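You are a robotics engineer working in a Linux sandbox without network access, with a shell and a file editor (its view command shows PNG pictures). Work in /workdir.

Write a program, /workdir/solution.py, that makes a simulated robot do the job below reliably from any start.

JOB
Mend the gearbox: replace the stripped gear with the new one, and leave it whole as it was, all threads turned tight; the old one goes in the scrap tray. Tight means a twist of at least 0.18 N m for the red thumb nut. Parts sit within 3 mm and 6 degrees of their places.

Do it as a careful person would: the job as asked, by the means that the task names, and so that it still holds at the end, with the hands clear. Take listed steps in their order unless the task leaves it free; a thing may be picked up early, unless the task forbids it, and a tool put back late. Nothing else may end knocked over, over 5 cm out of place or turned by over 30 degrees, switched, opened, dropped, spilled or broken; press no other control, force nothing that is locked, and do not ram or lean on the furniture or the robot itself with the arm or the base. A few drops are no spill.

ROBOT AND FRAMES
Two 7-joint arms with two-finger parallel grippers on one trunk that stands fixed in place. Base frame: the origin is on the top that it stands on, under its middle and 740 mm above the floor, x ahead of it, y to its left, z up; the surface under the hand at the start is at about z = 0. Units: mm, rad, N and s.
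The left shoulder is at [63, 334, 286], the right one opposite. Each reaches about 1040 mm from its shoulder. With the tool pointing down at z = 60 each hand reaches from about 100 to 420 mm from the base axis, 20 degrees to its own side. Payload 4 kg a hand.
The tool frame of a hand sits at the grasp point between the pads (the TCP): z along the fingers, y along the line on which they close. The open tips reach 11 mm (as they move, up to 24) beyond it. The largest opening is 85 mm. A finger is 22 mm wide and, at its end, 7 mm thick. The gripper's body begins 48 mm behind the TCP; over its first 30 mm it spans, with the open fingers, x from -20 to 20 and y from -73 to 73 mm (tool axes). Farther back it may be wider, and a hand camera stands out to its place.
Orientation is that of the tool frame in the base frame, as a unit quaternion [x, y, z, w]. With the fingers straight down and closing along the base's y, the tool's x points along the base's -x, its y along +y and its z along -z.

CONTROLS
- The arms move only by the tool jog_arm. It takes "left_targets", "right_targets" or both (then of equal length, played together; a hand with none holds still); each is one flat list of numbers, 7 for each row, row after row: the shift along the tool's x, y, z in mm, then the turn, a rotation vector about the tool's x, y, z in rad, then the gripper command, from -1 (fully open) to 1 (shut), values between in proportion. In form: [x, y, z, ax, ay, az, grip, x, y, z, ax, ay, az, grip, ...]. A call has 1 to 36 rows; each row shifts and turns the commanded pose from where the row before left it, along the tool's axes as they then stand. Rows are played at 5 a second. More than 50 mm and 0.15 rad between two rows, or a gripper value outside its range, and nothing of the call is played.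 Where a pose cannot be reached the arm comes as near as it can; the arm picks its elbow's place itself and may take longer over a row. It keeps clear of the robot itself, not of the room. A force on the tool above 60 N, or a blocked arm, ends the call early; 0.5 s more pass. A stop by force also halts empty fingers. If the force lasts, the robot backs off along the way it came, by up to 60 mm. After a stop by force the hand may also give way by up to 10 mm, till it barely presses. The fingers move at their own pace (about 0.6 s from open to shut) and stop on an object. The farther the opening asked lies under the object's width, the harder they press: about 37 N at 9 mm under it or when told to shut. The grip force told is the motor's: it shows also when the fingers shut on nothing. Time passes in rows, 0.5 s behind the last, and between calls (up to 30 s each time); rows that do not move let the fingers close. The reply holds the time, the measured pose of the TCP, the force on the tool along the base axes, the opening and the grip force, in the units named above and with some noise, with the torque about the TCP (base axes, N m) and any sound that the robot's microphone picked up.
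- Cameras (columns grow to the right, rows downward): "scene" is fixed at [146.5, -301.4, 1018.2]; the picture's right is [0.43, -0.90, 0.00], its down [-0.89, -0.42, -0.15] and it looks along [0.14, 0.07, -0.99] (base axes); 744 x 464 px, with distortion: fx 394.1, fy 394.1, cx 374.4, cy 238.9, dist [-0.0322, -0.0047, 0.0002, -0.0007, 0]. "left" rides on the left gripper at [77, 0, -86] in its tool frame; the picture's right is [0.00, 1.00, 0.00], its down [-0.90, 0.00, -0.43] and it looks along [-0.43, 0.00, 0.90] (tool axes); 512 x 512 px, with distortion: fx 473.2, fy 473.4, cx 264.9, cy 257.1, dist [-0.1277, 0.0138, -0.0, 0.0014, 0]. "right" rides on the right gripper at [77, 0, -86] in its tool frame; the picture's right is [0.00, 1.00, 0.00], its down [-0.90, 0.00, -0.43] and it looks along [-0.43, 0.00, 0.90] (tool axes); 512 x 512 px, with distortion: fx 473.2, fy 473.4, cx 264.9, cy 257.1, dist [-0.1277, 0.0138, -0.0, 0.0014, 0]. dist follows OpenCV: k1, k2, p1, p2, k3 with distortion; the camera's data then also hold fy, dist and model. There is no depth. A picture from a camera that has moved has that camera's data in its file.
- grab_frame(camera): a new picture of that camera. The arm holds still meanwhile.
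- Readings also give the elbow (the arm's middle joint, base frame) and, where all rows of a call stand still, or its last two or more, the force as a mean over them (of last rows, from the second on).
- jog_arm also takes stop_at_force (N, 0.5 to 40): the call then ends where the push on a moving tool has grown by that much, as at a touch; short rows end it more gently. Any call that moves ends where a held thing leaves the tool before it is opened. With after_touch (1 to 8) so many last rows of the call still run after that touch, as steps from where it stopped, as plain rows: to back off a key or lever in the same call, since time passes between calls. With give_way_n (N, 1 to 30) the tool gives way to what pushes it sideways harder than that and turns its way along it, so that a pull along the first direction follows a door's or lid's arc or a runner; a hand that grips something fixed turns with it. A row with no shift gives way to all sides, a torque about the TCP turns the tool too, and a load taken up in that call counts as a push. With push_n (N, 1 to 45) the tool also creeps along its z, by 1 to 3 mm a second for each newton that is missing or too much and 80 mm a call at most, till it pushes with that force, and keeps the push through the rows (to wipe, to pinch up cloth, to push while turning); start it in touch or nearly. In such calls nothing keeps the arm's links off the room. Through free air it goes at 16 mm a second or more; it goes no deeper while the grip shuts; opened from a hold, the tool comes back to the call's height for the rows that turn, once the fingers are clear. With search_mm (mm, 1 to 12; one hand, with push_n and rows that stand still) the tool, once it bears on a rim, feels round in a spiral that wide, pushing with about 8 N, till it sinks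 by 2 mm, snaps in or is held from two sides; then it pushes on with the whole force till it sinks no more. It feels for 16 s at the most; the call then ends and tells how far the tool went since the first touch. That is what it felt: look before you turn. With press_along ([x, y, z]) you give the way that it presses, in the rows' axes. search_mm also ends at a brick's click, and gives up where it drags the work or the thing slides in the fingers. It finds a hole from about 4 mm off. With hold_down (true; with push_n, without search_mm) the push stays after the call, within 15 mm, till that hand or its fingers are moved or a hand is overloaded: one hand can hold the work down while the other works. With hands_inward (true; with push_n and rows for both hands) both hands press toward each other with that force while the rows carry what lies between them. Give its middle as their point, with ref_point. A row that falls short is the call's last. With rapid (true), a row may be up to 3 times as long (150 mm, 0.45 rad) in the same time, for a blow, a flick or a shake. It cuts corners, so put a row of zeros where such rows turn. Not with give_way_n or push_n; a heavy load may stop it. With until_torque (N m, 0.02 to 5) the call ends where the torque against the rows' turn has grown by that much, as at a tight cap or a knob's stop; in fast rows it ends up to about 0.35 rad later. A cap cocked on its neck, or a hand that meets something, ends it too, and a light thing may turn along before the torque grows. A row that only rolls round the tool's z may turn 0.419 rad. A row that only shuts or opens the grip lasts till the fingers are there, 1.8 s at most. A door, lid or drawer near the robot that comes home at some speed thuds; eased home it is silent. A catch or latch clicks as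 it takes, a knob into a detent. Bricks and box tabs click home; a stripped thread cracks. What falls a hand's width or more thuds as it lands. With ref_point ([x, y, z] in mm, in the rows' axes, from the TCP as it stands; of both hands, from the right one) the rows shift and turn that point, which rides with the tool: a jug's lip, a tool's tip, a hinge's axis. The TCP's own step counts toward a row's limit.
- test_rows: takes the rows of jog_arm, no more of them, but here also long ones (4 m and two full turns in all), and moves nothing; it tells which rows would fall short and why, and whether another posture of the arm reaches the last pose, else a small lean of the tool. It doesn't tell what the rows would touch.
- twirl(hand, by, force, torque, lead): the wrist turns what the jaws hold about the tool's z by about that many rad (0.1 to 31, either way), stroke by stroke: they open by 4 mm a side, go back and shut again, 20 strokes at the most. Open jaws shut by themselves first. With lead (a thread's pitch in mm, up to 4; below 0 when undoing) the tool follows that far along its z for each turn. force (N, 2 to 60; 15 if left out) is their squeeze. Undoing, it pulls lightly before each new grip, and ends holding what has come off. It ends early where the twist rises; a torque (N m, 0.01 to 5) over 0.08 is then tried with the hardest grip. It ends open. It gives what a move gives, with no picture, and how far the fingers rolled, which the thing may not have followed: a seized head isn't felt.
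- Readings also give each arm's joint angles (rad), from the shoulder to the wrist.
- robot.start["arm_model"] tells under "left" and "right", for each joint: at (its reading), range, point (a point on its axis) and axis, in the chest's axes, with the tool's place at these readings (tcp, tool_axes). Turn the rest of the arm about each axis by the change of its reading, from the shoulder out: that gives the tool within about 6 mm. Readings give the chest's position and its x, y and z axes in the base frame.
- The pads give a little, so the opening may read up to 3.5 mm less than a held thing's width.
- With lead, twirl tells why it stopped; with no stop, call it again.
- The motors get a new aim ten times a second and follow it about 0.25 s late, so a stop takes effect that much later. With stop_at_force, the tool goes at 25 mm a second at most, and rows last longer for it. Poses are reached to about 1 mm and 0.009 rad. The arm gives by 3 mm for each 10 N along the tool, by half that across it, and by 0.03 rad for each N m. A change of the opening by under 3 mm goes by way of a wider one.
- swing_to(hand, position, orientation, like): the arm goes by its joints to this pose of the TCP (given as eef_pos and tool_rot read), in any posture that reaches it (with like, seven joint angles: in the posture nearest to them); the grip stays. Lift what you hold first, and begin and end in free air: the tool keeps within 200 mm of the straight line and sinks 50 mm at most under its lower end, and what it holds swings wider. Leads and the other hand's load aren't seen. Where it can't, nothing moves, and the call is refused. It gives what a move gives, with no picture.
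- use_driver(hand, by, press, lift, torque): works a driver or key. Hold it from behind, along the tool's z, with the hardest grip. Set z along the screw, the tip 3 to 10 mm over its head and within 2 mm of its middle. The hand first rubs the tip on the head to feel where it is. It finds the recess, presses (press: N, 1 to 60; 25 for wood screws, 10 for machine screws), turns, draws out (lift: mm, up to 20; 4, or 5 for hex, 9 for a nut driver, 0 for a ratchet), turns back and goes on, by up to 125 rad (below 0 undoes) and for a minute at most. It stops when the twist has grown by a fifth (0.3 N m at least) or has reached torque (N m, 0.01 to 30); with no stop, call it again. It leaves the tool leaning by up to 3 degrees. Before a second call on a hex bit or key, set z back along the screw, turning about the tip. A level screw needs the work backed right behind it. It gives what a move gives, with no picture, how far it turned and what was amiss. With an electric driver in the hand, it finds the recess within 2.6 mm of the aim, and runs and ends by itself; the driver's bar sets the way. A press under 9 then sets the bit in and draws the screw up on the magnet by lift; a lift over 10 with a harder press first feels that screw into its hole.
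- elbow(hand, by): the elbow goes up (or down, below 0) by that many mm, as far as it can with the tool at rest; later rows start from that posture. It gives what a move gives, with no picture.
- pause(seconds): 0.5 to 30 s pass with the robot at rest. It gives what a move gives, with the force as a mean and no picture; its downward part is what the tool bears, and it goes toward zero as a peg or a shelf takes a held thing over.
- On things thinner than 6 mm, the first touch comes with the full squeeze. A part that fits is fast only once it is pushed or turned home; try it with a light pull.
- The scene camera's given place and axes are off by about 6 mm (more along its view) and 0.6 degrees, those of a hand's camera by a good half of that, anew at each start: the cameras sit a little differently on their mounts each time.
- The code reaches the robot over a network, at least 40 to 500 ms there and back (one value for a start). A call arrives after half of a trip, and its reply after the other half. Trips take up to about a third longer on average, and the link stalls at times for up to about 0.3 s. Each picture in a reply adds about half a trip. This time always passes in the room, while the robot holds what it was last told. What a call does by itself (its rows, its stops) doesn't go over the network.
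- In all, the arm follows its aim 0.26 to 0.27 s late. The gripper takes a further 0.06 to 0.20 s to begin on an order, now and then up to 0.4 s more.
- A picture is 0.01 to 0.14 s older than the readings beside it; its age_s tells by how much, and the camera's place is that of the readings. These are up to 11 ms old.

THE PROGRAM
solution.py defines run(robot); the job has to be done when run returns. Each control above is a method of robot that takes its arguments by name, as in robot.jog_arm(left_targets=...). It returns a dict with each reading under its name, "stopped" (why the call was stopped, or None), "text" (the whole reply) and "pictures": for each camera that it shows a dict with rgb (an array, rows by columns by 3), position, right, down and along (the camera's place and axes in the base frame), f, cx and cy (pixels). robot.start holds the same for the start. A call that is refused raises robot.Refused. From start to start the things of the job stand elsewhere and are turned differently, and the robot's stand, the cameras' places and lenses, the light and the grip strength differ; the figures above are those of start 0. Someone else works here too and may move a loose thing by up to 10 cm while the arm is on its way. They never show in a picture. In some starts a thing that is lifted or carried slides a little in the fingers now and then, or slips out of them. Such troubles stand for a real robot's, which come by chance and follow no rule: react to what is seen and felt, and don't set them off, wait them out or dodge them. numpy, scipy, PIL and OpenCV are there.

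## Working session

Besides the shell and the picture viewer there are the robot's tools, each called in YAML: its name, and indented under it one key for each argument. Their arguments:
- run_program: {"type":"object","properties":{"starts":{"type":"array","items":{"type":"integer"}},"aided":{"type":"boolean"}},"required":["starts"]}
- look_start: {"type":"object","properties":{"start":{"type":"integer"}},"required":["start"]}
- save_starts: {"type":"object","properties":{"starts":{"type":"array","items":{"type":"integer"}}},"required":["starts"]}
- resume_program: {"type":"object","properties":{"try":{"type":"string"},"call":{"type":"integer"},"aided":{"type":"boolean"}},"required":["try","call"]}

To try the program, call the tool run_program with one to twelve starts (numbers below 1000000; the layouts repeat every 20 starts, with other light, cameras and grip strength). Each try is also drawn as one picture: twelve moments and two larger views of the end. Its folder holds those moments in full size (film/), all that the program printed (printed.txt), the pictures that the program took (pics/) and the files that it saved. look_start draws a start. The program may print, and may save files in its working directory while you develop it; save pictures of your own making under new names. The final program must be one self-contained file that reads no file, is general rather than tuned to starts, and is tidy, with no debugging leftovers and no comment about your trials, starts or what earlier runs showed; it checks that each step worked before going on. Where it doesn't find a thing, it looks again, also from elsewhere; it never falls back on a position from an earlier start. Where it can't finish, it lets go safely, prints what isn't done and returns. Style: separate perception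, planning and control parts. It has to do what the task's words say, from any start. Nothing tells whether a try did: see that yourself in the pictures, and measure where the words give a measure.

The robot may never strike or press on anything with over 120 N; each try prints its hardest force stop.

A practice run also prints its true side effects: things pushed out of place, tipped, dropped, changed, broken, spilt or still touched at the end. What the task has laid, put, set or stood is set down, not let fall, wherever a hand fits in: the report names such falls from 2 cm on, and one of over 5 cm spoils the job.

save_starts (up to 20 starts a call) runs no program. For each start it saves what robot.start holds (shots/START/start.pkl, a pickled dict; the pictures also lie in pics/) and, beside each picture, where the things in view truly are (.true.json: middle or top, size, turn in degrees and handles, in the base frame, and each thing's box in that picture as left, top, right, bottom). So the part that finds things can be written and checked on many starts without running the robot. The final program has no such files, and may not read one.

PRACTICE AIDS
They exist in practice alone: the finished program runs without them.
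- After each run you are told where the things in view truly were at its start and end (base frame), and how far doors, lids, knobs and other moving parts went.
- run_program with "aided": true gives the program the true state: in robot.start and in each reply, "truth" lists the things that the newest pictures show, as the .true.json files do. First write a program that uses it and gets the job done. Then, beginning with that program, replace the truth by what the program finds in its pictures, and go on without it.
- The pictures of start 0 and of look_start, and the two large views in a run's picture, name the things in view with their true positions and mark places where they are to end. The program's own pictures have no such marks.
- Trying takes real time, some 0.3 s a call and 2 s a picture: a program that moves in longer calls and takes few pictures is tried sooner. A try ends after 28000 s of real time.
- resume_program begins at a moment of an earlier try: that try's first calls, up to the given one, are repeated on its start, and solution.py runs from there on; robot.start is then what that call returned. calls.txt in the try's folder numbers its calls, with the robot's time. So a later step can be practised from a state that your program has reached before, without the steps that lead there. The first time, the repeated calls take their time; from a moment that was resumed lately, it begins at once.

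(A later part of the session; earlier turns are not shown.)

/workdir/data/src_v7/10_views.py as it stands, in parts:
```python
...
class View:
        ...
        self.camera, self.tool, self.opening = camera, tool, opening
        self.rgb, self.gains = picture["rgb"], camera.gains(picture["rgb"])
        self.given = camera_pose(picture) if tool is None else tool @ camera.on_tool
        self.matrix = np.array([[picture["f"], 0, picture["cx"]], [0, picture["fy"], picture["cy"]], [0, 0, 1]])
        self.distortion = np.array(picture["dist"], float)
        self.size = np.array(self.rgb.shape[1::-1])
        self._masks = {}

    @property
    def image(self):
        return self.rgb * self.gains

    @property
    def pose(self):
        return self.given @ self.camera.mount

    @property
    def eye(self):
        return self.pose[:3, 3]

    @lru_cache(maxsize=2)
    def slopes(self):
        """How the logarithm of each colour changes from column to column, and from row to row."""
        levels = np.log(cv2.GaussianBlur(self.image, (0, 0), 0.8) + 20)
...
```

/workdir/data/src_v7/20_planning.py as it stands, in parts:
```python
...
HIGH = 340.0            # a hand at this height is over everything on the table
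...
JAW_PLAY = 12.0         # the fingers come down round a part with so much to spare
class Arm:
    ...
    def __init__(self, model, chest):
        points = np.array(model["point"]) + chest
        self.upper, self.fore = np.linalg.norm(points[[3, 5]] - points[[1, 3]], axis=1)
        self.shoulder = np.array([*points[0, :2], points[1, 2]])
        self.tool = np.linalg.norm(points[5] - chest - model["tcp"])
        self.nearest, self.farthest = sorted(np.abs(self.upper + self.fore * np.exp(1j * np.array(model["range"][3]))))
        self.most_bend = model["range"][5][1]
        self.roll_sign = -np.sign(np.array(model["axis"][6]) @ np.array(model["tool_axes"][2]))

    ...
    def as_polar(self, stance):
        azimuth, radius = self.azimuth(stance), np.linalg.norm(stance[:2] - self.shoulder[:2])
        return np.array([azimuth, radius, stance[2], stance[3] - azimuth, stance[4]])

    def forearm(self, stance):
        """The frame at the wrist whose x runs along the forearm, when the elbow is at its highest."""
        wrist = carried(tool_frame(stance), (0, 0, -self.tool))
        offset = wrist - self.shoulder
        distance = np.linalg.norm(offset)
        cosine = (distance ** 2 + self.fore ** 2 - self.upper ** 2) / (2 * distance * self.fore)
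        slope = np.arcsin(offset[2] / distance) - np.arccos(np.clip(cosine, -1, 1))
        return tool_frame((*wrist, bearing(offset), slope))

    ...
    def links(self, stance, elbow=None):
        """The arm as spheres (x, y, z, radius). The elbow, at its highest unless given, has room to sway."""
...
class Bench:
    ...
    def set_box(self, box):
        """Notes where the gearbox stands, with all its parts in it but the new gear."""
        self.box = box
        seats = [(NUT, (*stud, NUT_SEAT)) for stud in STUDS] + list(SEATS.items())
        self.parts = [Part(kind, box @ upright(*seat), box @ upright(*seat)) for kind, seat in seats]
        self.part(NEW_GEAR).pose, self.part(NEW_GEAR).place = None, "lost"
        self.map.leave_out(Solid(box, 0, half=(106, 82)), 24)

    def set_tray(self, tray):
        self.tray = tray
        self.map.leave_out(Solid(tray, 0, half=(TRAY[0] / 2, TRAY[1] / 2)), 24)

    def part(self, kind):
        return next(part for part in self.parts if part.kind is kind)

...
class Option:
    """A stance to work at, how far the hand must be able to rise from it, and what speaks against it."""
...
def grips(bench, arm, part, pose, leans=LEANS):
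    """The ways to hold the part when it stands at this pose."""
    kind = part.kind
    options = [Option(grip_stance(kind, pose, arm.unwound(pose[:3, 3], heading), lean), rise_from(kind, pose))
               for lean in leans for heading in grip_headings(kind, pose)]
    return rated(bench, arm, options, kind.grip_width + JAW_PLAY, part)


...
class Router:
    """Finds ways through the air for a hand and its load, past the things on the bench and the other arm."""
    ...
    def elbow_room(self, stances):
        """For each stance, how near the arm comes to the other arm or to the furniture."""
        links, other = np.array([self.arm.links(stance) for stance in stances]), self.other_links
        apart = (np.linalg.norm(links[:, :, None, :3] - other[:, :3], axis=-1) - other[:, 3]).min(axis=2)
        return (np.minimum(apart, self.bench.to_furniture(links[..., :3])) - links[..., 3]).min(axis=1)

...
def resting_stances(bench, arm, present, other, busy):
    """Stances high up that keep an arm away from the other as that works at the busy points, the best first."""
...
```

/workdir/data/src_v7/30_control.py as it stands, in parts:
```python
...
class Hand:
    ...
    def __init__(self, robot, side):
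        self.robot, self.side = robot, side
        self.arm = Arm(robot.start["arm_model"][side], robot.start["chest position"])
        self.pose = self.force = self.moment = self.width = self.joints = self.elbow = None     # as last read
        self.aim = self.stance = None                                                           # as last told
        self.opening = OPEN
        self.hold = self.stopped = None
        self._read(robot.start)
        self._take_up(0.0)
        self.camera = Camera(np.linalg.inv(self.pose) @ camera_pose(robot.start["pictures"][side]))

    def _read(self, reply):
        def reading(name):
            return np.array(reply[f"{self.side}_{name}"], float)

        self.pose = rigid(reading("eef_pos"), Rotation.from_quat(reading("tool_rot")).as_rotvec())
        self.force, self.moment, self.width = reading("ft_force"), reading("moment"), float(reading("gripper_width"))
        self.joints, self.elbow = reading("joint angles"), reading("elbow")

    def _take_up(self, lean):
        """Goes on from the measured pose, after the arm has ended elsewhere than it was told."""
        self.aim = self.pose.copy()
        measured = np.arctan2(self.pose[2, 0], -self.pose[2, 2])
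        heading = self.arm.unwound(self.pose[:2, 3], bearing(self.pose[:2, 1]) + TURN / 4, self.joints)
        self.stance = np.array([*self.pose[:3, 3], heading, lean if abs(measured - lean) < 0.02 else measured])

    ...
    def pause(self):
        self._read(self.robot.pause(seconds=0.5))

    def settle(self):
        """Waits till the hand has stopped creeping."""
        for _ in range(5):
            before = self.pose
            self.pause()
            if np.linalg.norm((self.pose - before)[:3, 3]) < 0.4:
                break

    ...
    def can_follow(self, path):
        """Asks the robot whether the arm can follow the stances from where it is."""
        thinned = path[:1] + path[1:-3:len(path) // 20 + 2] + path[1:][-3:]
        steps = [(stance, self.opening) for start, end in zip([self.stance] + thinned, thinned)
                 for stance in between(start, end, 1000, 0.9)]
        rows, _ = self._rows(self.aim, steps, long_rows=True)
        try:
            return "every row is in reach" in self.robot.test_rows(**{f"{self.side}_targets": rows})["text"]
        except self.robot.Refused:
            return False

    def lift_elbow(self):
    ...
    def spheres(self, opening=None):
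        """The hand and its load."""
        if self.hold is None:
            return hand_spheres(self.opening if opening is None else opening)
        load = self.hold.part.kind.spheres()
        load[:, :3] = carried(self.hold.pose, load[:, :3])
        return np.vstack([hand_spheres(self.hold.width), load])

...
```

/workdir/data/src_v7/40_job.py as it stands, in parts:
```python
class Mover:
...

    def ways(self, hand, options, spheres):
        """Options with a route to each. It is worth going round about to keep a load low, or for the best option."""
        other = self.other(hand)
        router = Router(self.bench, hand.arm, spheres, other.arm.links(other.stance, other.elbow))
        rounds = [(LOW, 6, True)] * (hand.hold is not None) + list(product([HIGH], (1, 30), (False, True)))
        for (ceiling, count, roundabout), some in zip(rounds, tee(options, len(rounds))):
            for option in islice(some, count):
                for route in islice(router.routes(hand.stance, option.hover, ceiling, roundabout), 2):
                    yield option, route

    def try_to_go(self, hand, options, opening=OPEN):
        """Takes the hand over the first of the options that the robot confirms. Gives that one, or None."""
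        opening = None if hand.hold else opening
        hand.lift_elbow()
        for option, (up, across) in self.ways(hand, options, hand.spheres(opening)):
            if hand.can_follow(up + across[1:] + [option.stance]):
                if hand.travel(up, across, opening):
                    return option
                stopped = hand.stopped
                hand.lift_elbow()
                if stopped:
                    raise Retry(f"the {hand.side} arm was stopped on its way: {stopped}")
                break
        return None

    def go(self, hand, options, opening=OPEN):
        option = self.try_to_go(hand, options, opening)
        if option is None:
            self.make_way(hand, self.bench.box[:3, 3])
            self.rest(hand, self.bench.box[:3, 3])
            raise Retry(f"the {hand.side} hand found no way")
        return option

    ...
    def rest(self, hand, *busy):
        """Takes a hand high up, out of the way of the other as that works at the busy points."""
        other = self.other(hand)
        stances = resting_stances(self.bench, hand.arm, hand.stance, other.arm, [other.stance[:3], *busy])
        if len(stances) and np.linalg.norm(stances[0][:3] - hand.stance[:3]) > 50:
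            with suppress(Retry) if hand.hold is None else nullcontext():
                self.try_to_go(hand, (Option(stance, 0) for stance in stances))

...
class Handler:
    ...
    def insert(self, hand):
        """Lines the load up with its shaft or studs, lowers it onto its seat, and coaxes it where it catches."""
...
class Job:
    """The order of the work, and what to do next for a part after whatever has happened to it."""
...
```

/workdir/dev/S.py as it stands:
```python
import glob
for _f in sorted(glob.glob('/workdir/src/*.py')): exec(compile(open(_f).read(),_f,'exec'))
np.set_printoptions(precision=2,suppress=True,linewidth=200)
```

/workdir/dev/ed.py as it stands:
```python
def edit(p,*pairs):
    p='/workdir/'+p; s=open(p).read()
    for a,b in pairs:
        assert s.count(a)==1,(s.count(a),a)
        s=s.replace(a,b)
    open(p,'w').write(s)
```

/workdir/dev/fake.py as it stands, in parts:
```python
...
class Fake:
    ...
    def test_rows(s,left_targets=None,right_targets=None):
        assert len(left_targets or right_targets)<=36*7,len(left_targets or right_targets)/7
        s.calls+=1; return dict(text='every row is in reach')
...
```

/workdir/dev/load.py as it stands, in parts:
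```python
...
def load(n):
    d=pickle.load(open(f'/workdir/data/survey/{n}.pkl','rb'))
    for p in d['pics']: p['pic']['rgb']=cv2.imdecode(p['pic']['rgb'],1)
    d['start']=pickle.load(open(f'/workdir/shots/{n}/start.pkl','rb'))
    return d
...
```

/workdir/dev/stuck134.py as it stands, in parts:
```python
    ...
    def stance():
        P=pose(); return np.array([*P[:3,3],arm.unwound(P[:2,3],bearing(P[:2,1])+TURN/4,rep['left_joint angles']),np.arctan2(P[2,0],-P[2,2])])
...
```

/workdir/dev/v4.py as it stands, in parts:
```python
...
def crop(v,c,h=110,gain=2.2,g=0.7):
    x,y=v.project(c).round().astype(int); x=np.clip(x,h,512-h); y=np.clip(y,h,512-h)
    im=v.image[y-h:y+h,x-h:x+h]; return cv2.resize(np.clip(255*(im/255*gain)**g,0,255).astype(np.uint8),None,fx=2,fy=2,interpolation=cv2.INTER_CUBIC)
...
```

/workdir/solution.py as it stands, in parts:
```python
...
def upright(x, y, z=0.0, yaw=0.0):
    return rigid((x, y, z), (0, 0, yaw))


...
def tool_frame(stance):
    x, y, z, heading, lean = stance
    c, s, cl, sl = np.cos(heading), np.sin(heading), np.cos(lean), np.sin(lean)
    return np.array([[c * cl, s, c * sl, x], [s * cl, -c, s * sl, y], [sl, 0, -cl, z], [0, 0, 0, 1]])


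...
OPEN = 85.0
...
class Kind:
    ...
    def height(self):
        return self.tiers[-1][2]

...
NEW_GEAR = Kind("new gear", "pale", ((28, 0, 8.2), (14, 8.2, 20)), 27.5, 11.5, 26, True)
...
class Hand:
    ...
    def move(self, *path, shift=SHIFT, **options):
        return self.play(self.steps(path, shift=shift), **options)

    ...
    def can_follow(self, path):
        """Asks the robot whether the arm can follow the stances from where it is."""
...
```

```bash
cd /workdir/dev; python3 - <<'E'
from ed import edit
edit('src/20_planning.py',
('''        self.roll_sign = -np.sign(''','''        self.azimuth_sign = np.sign(model["axis"][0][2])
        self.roll_sign = -np.sign('''),
('''    def forearm(self, stance):
''','''    def posture(self, stance):
        """Joint angles near to those that the arm has at a stance when it is not wound up."""
        azimuth, _, _, roll, _ = self.as_polar(stance)
        return np.array([self.azimuth_sign * azimuth, 0.3, 0, 1.4, 0, 1.4, self.roll_sign * roll])

    def forearm(self, stance):
'''))
edit('src/30_control.py',
('''        self.hold = self.stopped = None
''','''        self.hold = self.stopped = None
        self.at_joint_end = False       # on the way that the robot was last asked about
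'''),
('''            return "every row is in reach" in self.robot.test_rows(**{f"{self.side}_targets": rows})["text"]
        except self.robot.Refused:
            return False
''','''            answer = self.robot.test_rows(**{f"{self.side}_targets": rows})["text"]
        except self.robot.Refused:
            return False
        self.at_joint_end = "at its end" in answer
        return "every row is in reach" in answer

    def swing_to(self, stance):
        """Goes to a stance by the joints, into the arm's usual posture. Tells whether the robot did so."""
        frame = tool_frame(stance)
        try:
            self._read(self.robot.swing_to(hand=self.side, position=frame[:3, 3].tolist(),
                                           orientation=Rotation.from_matrix(frame[:3, :3]).as_quat().tolist(),
                                           like=self.arm.posture(stance).tolist()))
        except self.robot.Refused:
            return False
        self.settle()
        self._take_up(stance[4])
        return True
'''),
('''    @property
    def load_pose(self):
''','''    @property
    def wound_up(self):
        """Whether a way was barred by a joint that has rolled far round, as it may when its neighbour is straight."""
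        return self.at_joint_end and np.abs(self.joints - self.arm.posture(self.stance))[[0, 2, 4]].max() > 1.2

    @property
    def load_pose(self):
'''))
edit('src/40_job.py',
('''    def ways(self, hand, options, spheres):
        """Options with a route to each. It is worth going round about to keep a load low, or for the best option."""
        other = self.other(hand)
        router = Router(self.bench, hand.arm, spheres, other.arm.links(other.stance, other.elbow))
''','''    def router(self, hand, opening=None):
        other = self.other(hand)
        return Router(self.bench, hand.arm, hand.spheres(opening), other.arm.links(other.stance, other.elbow))

    def ways(self, hand, options, opening):
        """Options with a route to each. It is worth going round about to keep a load low, or for the best option."""
        router = self.router(hand, opening)
'''),
('''    def try_to_go(self, hand, options, opening=OPEN):
''','''    def take_a_way(self, hand, options, opening=OPEN):
'''),
('''self.ways(hand, options, hand.spheres(opening)):''','''self.ways(hand, options, opening):'''),
('''    def go(self, hand, options, opening=OPEN):
''','''    def unwind(self, hand):
        """Takes a hand high into free air and swings its arm back into the usual posture. Tells whether it did."""
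        other = self.other(hand)
        stances = sorted(resting_stances(self.bench, hand.arm, hand.stance, other.arm, [other.stance[:3]]),
                         key=lambda stance: np.linalg.norm((stance - hand.stance)[:3]))
        if hand.stance[2] < HIGH - 15:
            self.take_a_way(hand, (Option(stance, 0) for stance in stances))
        router = self.router(hand)
        roomy = (stance for stance in stances
                 if hand.arm.as_polar(stance)[1] > 340 and router.elbow_room([stance])[0] > 40)
        return hand.stance[2] >= HIGH - 15 and any(hand.swing_to(stance) for stance in islice(roomy, 8))

    def try_to_go(self, hand, options, opening=OPEN):
        """Takes a way to one of the options, if need be after unwinding the arm. Gives that option, or None."""
        options, again = tee(options)
        option = self.take_a_way(hand, options, opening)
        if option is None and hand.wound_up and self.unwind(hand):
            option = self.take_a_way(hand, again, opening)
        return option

    def go(self, hand, options, opening=OPEN):
'''))
E
cd /workdir; python3 - <<'E'
import pickle,numpy as np
s=pickle.load(open('shots/134/start.pkl','rb'))
def plain(o):
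    if isinstance(o,dict): return {k:plain(v) for k,v in o.items() if k not in('rgb','text')}
    if isinstance(o,(str,type(None))): return o
    return np.asarray(o).tolist()
exp='''
np.set_printoptions(precision=2,suppress=True,linewidth=200)
START=%r
class Shim:
    def __init__(s,r): s.r=r; s.start=START; s.Refused=r.Refused
    def __getattr__(s,n): return getattr(s.r,n)
    def swing_to(s,**k):
        try: rep=s.r.swing_to(**k)
        except s.r.Refused as e: print('swing refused',np.round(k['position']),e); raise
        print('swing',np.round(k['position']),rep['t'],rep['stopped'],rep['left_joint angles'],[l for l in rep['text'].split('\\n') if not l.startswith(('left_','right_','chest','t:'))]); return rep
def run(robot):
    job=Job(Shim(robot)); B=job.bench; L,R=job.hands
    rep=robot.pause(seconds=0.5)
    for h in job.hands: h._read(rep); h._take_up(0.0)
    c=B.map.cells; B.map.height[(c[...,0]<680)&(c[...,0]>-100)]=0
    B.map.height[(c[...,0]>490)&(c[...,1]<-120)&(c[...,1]>-560)]=288
    B.set_box(upright(215,-302,0,-np.pi/2)); B.set_tray(upright(230,-580,0,-np.pi/2))
    g=B.part(NEW_GEAR); g.pose,g.place=upright(203,-101,0,np.radians(-35)),'table'
    print('before',L.stance,L.joints)
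    o=job.mover.go(L,grips(B,L.arm,g,g.pose),NEW_GEAR.grip_width+JAW_PLAY)
    print('after',o.stance,L.stance,L.pose[:3,3],L.joints)
    job.mover.rest(L); print('rest',L.stance,L.joints)
''' % plain(s)
open('dev/unwind134.py','w').write(exp)
E
cat src/*.py dev/unwind134.py > solution.py; grep -n "def camera_pose" -A6 src/10_views.py; python3 - <<'E'
import sys; sys.path.insert(0,'/workdir')
import solution as S
class R:
    class Refused(Exception): pass
j=S.Job(S.Shim(R())); print(j.hands[0].arm.posture(j.hands[0].stance), j.hands[0].joints, j.hands[1].arm.posture(j.hands[1].stance), j.hands[1].joints)
E
```

```text
28:def camera_pose(picture):
29-    """Where a picture is said to be taken from."""
30-    axes = np.column_stack([picture["right"], picture["down"], picture["along"]])
31-    return rigid(picture["position"], Rotation.from_matrix(axes).as_rotvec())
32-
33-
34-class View:
[0.91 0.3  0.   1.4  0.   1.4  2.23] [ 0.94  0.47  0.07  1.   -0.03  1.67  2.26] [-0.39  0.3   0.    1.4   0.    1.4  -2.75] [ 0.39  0.17  0.96  1.53 -0.14  1.51 -2.57]
```

resume_program:
  try: "036_start134"
  call: 665

```text
start 134: the program ran to its end; ended at 1055 s after 132 calls; force stops 0; side effects: none; picture: runs/039_start134/film.png
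truly, at the start (base frame, mm): new gear middle [203.0, -101.0, 10.0], turned -35.0 degrees; green gear middle [215.0, -308.0, 42.0], turned -90.0 degrees; orange output gear middle [215.0, -346.0, 64.0], turned -90.0 degrees; long sleeve middle [215.0, -271.0, 54.0], turned -90.0 degrees; clear gearbox cover middle [215.0, -302.0, 82.0], turned -90.0 degrees; red thumb nut middle [183.0, -210.0, 81.0], turned -90.0 degrees; red thumb nut middle [247.0, -210.0, 81.0], turned -90.0 degrees; red thumb nut middle [215.0, -394.0, 81.0], turned -90.0 degrees; stripped gear middle [217.0, -271.0, 31.0], turned -90.0 degrees; scrap tray top [230.0, -580.0, 4.0], turned -90.0 degrees; leaflet middle [586.0, -336.0, 133.0], turned -93.0 degrees; scrap tray middle [230.0, -580.0, 18.0], turned -90.0 degrees
truly, at the end (base frame, mm): new gear middle [203.0, -101.0, 10.0], turned -35.0 degrees; green gear middle [415.0, -184.0, 10.0], turned -156.0 degrees; orange output gear middle [488.0, 103.0, 21.0], turned -50.0 degrees; long sleeve middle [272.0, -136.0, 13.0], turned -66.0 degrees; short sleeve middle [345.0, -208.0, 7.0], turned -28.0 degrees; clear gearbox cover middle [407.0, -8.0, 15.0], turned 140.0 degrees; red thumb nut middle [344.0, -134.0, 9.0], turned 18.0 degrees; red thumb nut middle [296.0, -62.0, 9.0], turned 13.0 degrees; red thumb nut middle [225.0, 8.0, 9.0], turned 72.0 degrees; stripped gear middle [234.0, -579.0, 14.0], turned 140.0 degrees; scrap tray top [230.0, -580.0, 4.0], turned -90.0 degrees; small stock bin middle [300.0, 285.0, 35.0], turned -90.0 degrees
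before [256.1   76.4  341.1   -0.58  -0.31] [ 3.06 -0.61  1.62  1.54  0.37  1.76 -0.87]
swing [296.  32. 340.] 1047.1 None [0.852, 0.168, -0.052, 1.567, 0.007, 1.405, -0.002] []
after [ 203.   -101.     35.6    -0.87    0.  ] [ 203.   -101.     97.6    -0.87    0.  ] [ 203.7 -100.4   96.3] [ 1.17  0.61 -0.11  1.77  0.08  0.77 -0.45]
rest [296.21  32.34 340.    -0.9    0.  ] [ 0.81  0.17 -0.1   1.56  0.02  1.41 -0.01]
```

```bash
cd /workdir; python3 - <<'E'
s=open('dev/unwind134.py').read()
s=s.replace("    print('before',L.stance,L.joints)\n","""    for d in ((20,90,-170),(0,110,-170),(-30,90,-150),(-30,60,-100),(0,40,-60)):
        goal=L.stance+np.array([*d,0,0])
        if L.can_follow([goal]): L.move(goal); break
    print('before',L.stance,L.joints)
""")
open('dev/unwind134b.py','w').write(s)
E
cat src/*.py dev/unwind134b.py > solution.py; cd dev; (timeout 300 python3 fake.py /tmp/o.png 0 13 > /tmp/fake.txt 2>&1 &)
```

```text
(no output)
```

resume_program:
  try: "036_start134"
  call: 665

```text
start 134: the program ran to its end; ended at 1064 s after 140 calls; force stops 0; side effects: none; picture: runs/040_start134/film.png
truly, at the start (base frame, mm): new gear middle [203.0, -101.0, 10.0], turned -35.0 degrees; green gear middle [215.0, -308.0, 42.0], turned -90.0 degrees; orange output gear middle [215.0, -346.0, 64.0], turned -90.0 degrees; long sleeve middle [215.0, -271.0, 54.0], turned -90.0 degrees; clear gearbox cover middle [215.0, -302.0, 82.0], turned -90.0 degrees; red thumb nut middle [183.0, -210.0, 81.0], turned -90.0 degrees; red thumb nut middle [247.0, -210.0, 81.0], turned -90.0 degrees; red thumb nut middle [215.0, -394.0, 81.0], turned -90.0 degrees; stripped gear middle [217.0, -271.0, 31.0], turned -90.0 degrees;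 scrap tray top [230.0, -580.0, 4.0], turned -90.0 degrees; leaflet middle [586.0, -336.0, 133.0], turned -93.0 degrees; scrap tray middle [230.0, -580.0, 18.0], turned -90.0 degrees
truly, at the end (base frame, mm): new gear middle [203.0, -101.0, 10.0], turned -35.0 degrees; green gear middle [415.0, -184.0, 10.0], turned -156.0 degrees; orange output gear middle [488.0, 103.0, 21.0], turned -50.0 degrees; long sleeve middle [272.0, -136.0, 13.0], turned -66.0 degrees; short sleeve middle [345.0, -208.0, 7.0], turned -28.0 degrees; clear gearbox cover middle [407.0, -8.0, 15.0], turned 140.0 degrees; red thumb nut middle [344.0, -134.0, 9.0], turned 18.0 degrees; red thumb nut middle [296.0, -62.0, 9.0], turned 13.0 degrees; red thumb nut middle [225.0, 8.0, 9.0], turned 72.0 degrees; stripped gear middle [234.0, -579.0, 14.0], turned 140.0 degrees; scrap tray top [230.0, -580.0, 4.0], turned -90.0 degrees; small stock bin middle [300.0, 285.0, 35.0], turned -90.0 degrees
before [276.1  166.4  171.1   -0.58  -0.31] [ 2.84 -0.78  1.72  2.03  0.61  1.34 -0.84]
swing [374. 115. 340.] 1053.6 None [0.471, 0.173, -0.15, 1.562, 0.024, 1.408, -0.019] []
after [ 203.   -101.     35.6    -0.87    0.  ] [ 203.   -101.     97.6    -0.87    0.  ] [ 204.5 -101.9   96.9] [ 1.07  0.62 -0.26  1.77  0.22  0.78 -0.57]
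rest [296.21  32.34 340.    -0.9    0.  ] [ 0.65  0.18 -0.3   1.56  0.05  1.41 -0.05]
```

```bash
cd /workdir; cat src/*.py > solution.py; python3 - <<'E'
from PIL import Image
ims=[Image.open(f'runs/036_start{n}/film.png').convert('RGB').crop((0,600,640,1000)) for n in range(124,136)]
S=Image.new('RGB',(1920,1600))
for i,im in enumerate(ims): S.paste(im,((i%3)*640,(i//3)*400))
S.save('/tmp/ends036.png')
E
for i in $(seq 70); do [ $(wc -l < /tmp/fake.txt) -ge 2 ] && break; sleep 1; done; cut -c1-400 /tmp/fake.txt; awk 'length>120' solution.py; diff data/solution_v7.py solution.py
```

```text
0 left sim 991 calls 535 cpu 22 |thu l ^137>ta |thu l ^137>ta |thu l ^137>ta |cov l ^137>ta |lon l ^127>ta |sho l ^120>ta |ora l ^143>ta |gre l ^128>ta |str l ^130>tr/0.24 |new l ^130>se/-0.24 |gre l ^128>se |ora l ^143>se |lon l ^127>se |sho l ^120>se |cov l ^137>se |thu l ^137>se |thu l ^137>se |thu l ^137>se
13 right sim 1071 calls 560 cpu 29 |thu r ^137>ta |thu r ^137>ta |thu r ^137>ta |cov r ^137>ta |lon r ^127>ta |sho r ^120>ta |ora r ^143>ta |gre r ^128>ta |str r ^128>tr |new r ^131>se/0.35 |gre r ^128>se |ora r ^143>se |lon r ^127>se |sho r ^120>se |cov r ^137>se |thu r ^137>se |thu r ^137>se |thu r ^137>se
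922a923
>         self.azimuth_sign = np.sign(model["axis"][0][2])
940a942,946
>     def posture(self, stance):
>         """Joint angles near to those that the arm has at a stance when it is not wound up."""
>         azimuth, _, _, roll, _ = self.as_polar(stance)
>         return np.array([self.azimuth_sign * azimuth, 0.3, 0, 1.4, 0, 1.4, self.roll_sign * roll])
> 
1408a1415
>         self.at_joint_end = False       # on the way that the robot was last asked about
1558c1565
<             return "every row is in reach" in self.robot.test_rows(**{f"{self.side}_targets": rows})["text"]
---
>             answer = self.robot.test_rows(**{f"{self.side}_targets": rows})["text"]
1560a1568,1582
>         self.at_joint_end = "at its end" in answer
>         return "every row is in reach" in answer
> 
>     def swing_to(self, stance):
>         """Goes to a stance by the joints, into the arm's usual posture. Tells whether the robot did so."""
>         frame = tool_frame(stance)
>         try:
>             self._read(self.robot.swing_to(hand=self.side, position=frame[:3, 3].tolist(),
>                                            orientation=Rotation.from_matrix(frame[:3, :3]).as_quat().tolist(),
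>                                            like=self.arm.posture(stance).tolist()))
>         except self.robot.Refused:
>             return False
>         self.settle()
>         self._take_up(stance[4])
>         return True
1584a1607,1611
>     def wound_up(self):
>         """Whether a way was barred by a joint that has rolled far round, as it may when its neighbour is straight."""
>         return self.at_joint_end and np.abs(self.joints - self.arm.posture(self.stance))[[0, 2, 4]].max() > 1.2
> 
>     @property
1600,1601c1627
<     def ways(self, hand, options, spheres):
<         """Options with a route to each. It is worth going round about to keep a load low, or for the best option."""
---
>     def router(self, hand, opening=None):
1603c1629,1633
<         router = Router(self.bench, hand.arm, spheres, other.arm.links(other.stance, other.elbow))
---
>         return Router(self.bench, hand.arm, hand.spheres(opening), other.arm.links(other.stance, other.elbow))
> 
>     def ways(self, hand, options, opening):
>         """Options with a route to each. It is worth going round about to keep a load low, or for the best option."""
>         router = self.router(hand, opening)
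1610c1640
<     def try_to_go(self, hand, options, opening=OPEN):
---
>     def take_a_way(self, hand, options, opening=OPEN):
1614c1644
<         for option, (up, across) in self.ways(hand, options, hand.spheres(opening)):
---
>         for option, (up, across) in self.ways(hand, options, opening):
1623a1654,1673
> 
>     def unwind(self, hand):
>         """Takes a hand high into free air and swings its arm back into the usual posture. Tells whether it did."""
>         other = self.other(hand)
>         stances = sorted(resting_stances(self.bench, hand.arm, hand.stance, other.arm, [other.stance[:3]]),
>                          key=lambda stance: np.linalg.norm((stance - hand.stance)[:3]))
>         if hand.stance[2] < HIGH - 15:
>             self.take_a_way(hand, (Option(stance, 0) for stance in stances))
>         router = self.router(hand)
>         roomy = (stance for stance in stances
>                  if hand.arm.as_polar(stance)[1] > 340 and router.elbow_room([stance])[0] > 40)
>         return hand.stance[2] >= HIGH - 15 and any(hand.swing_to(stance) for stance in islice(roomy, 8))
> 
>     def try_to_go(self, hand, options, opening=OPEN):
>         """Takes a way to one of the options, if need be after unwinding the arm. Gives that option, or None."""
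>         options, again = tee(options)
>         option = self.take_a_way(hand, options, opening)
>         if option is None and hand.wound_up and self.unwind(hand):
>             option = self.take_a_way(hand, again, opening)
>         return option
```

View /tmp/ends036.png

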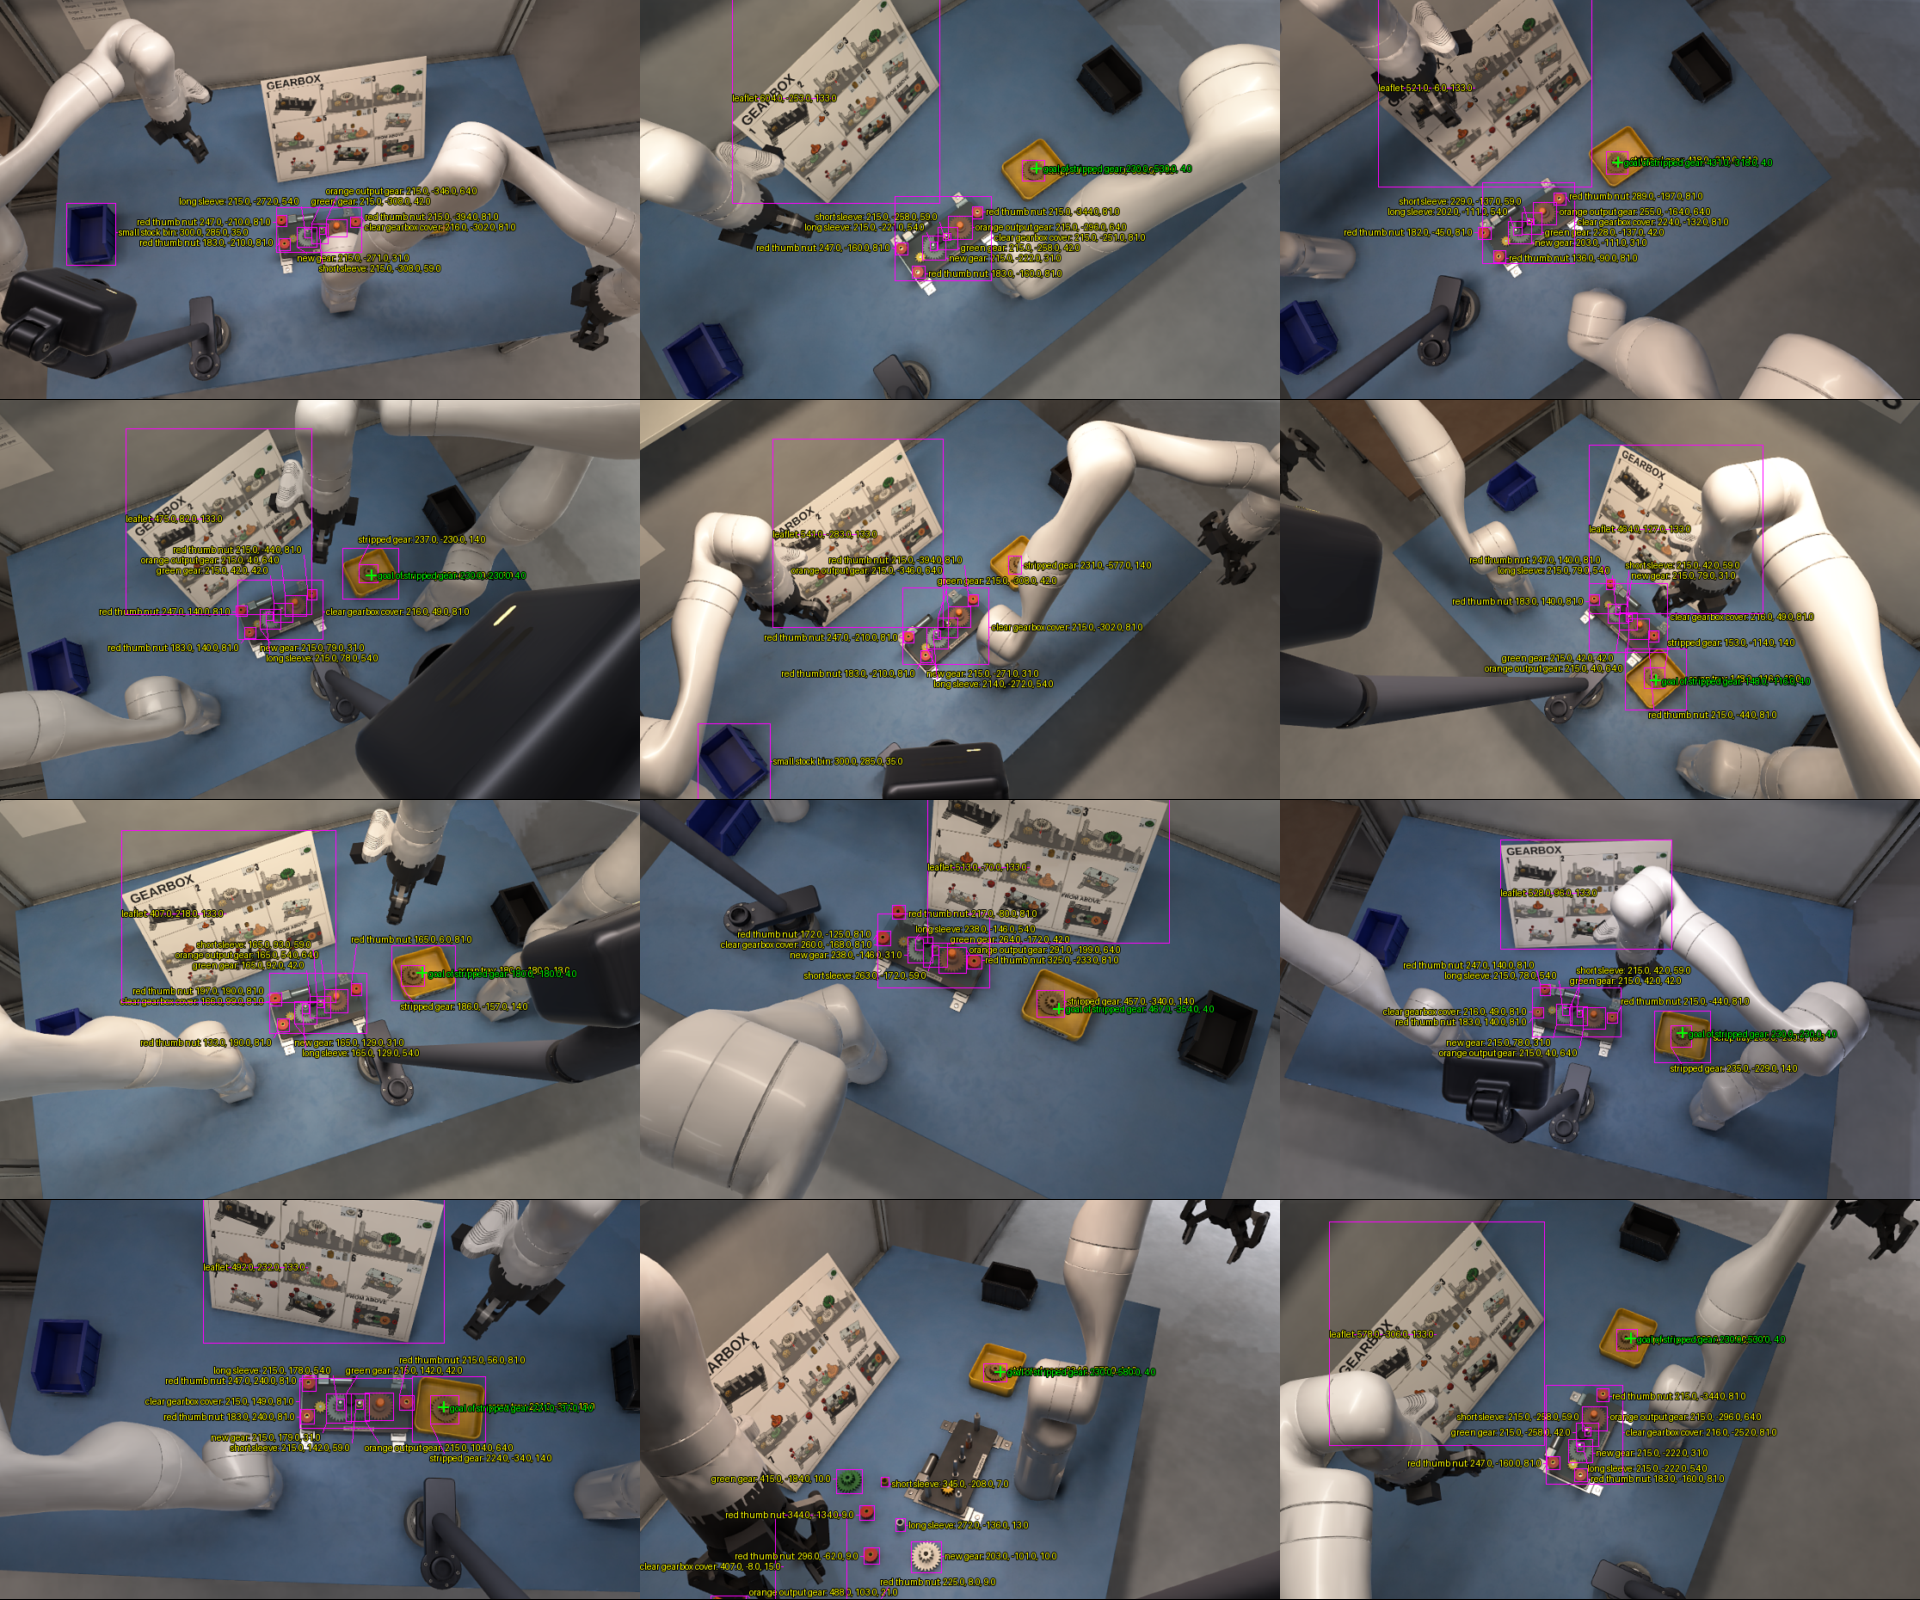

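```bash
cd /workdir; cat src/*.py | cmp - solution.py && cp solution.py data/solution_v8.py && cp -r src data/src_v8 && echo saved
```

```text
saved
```

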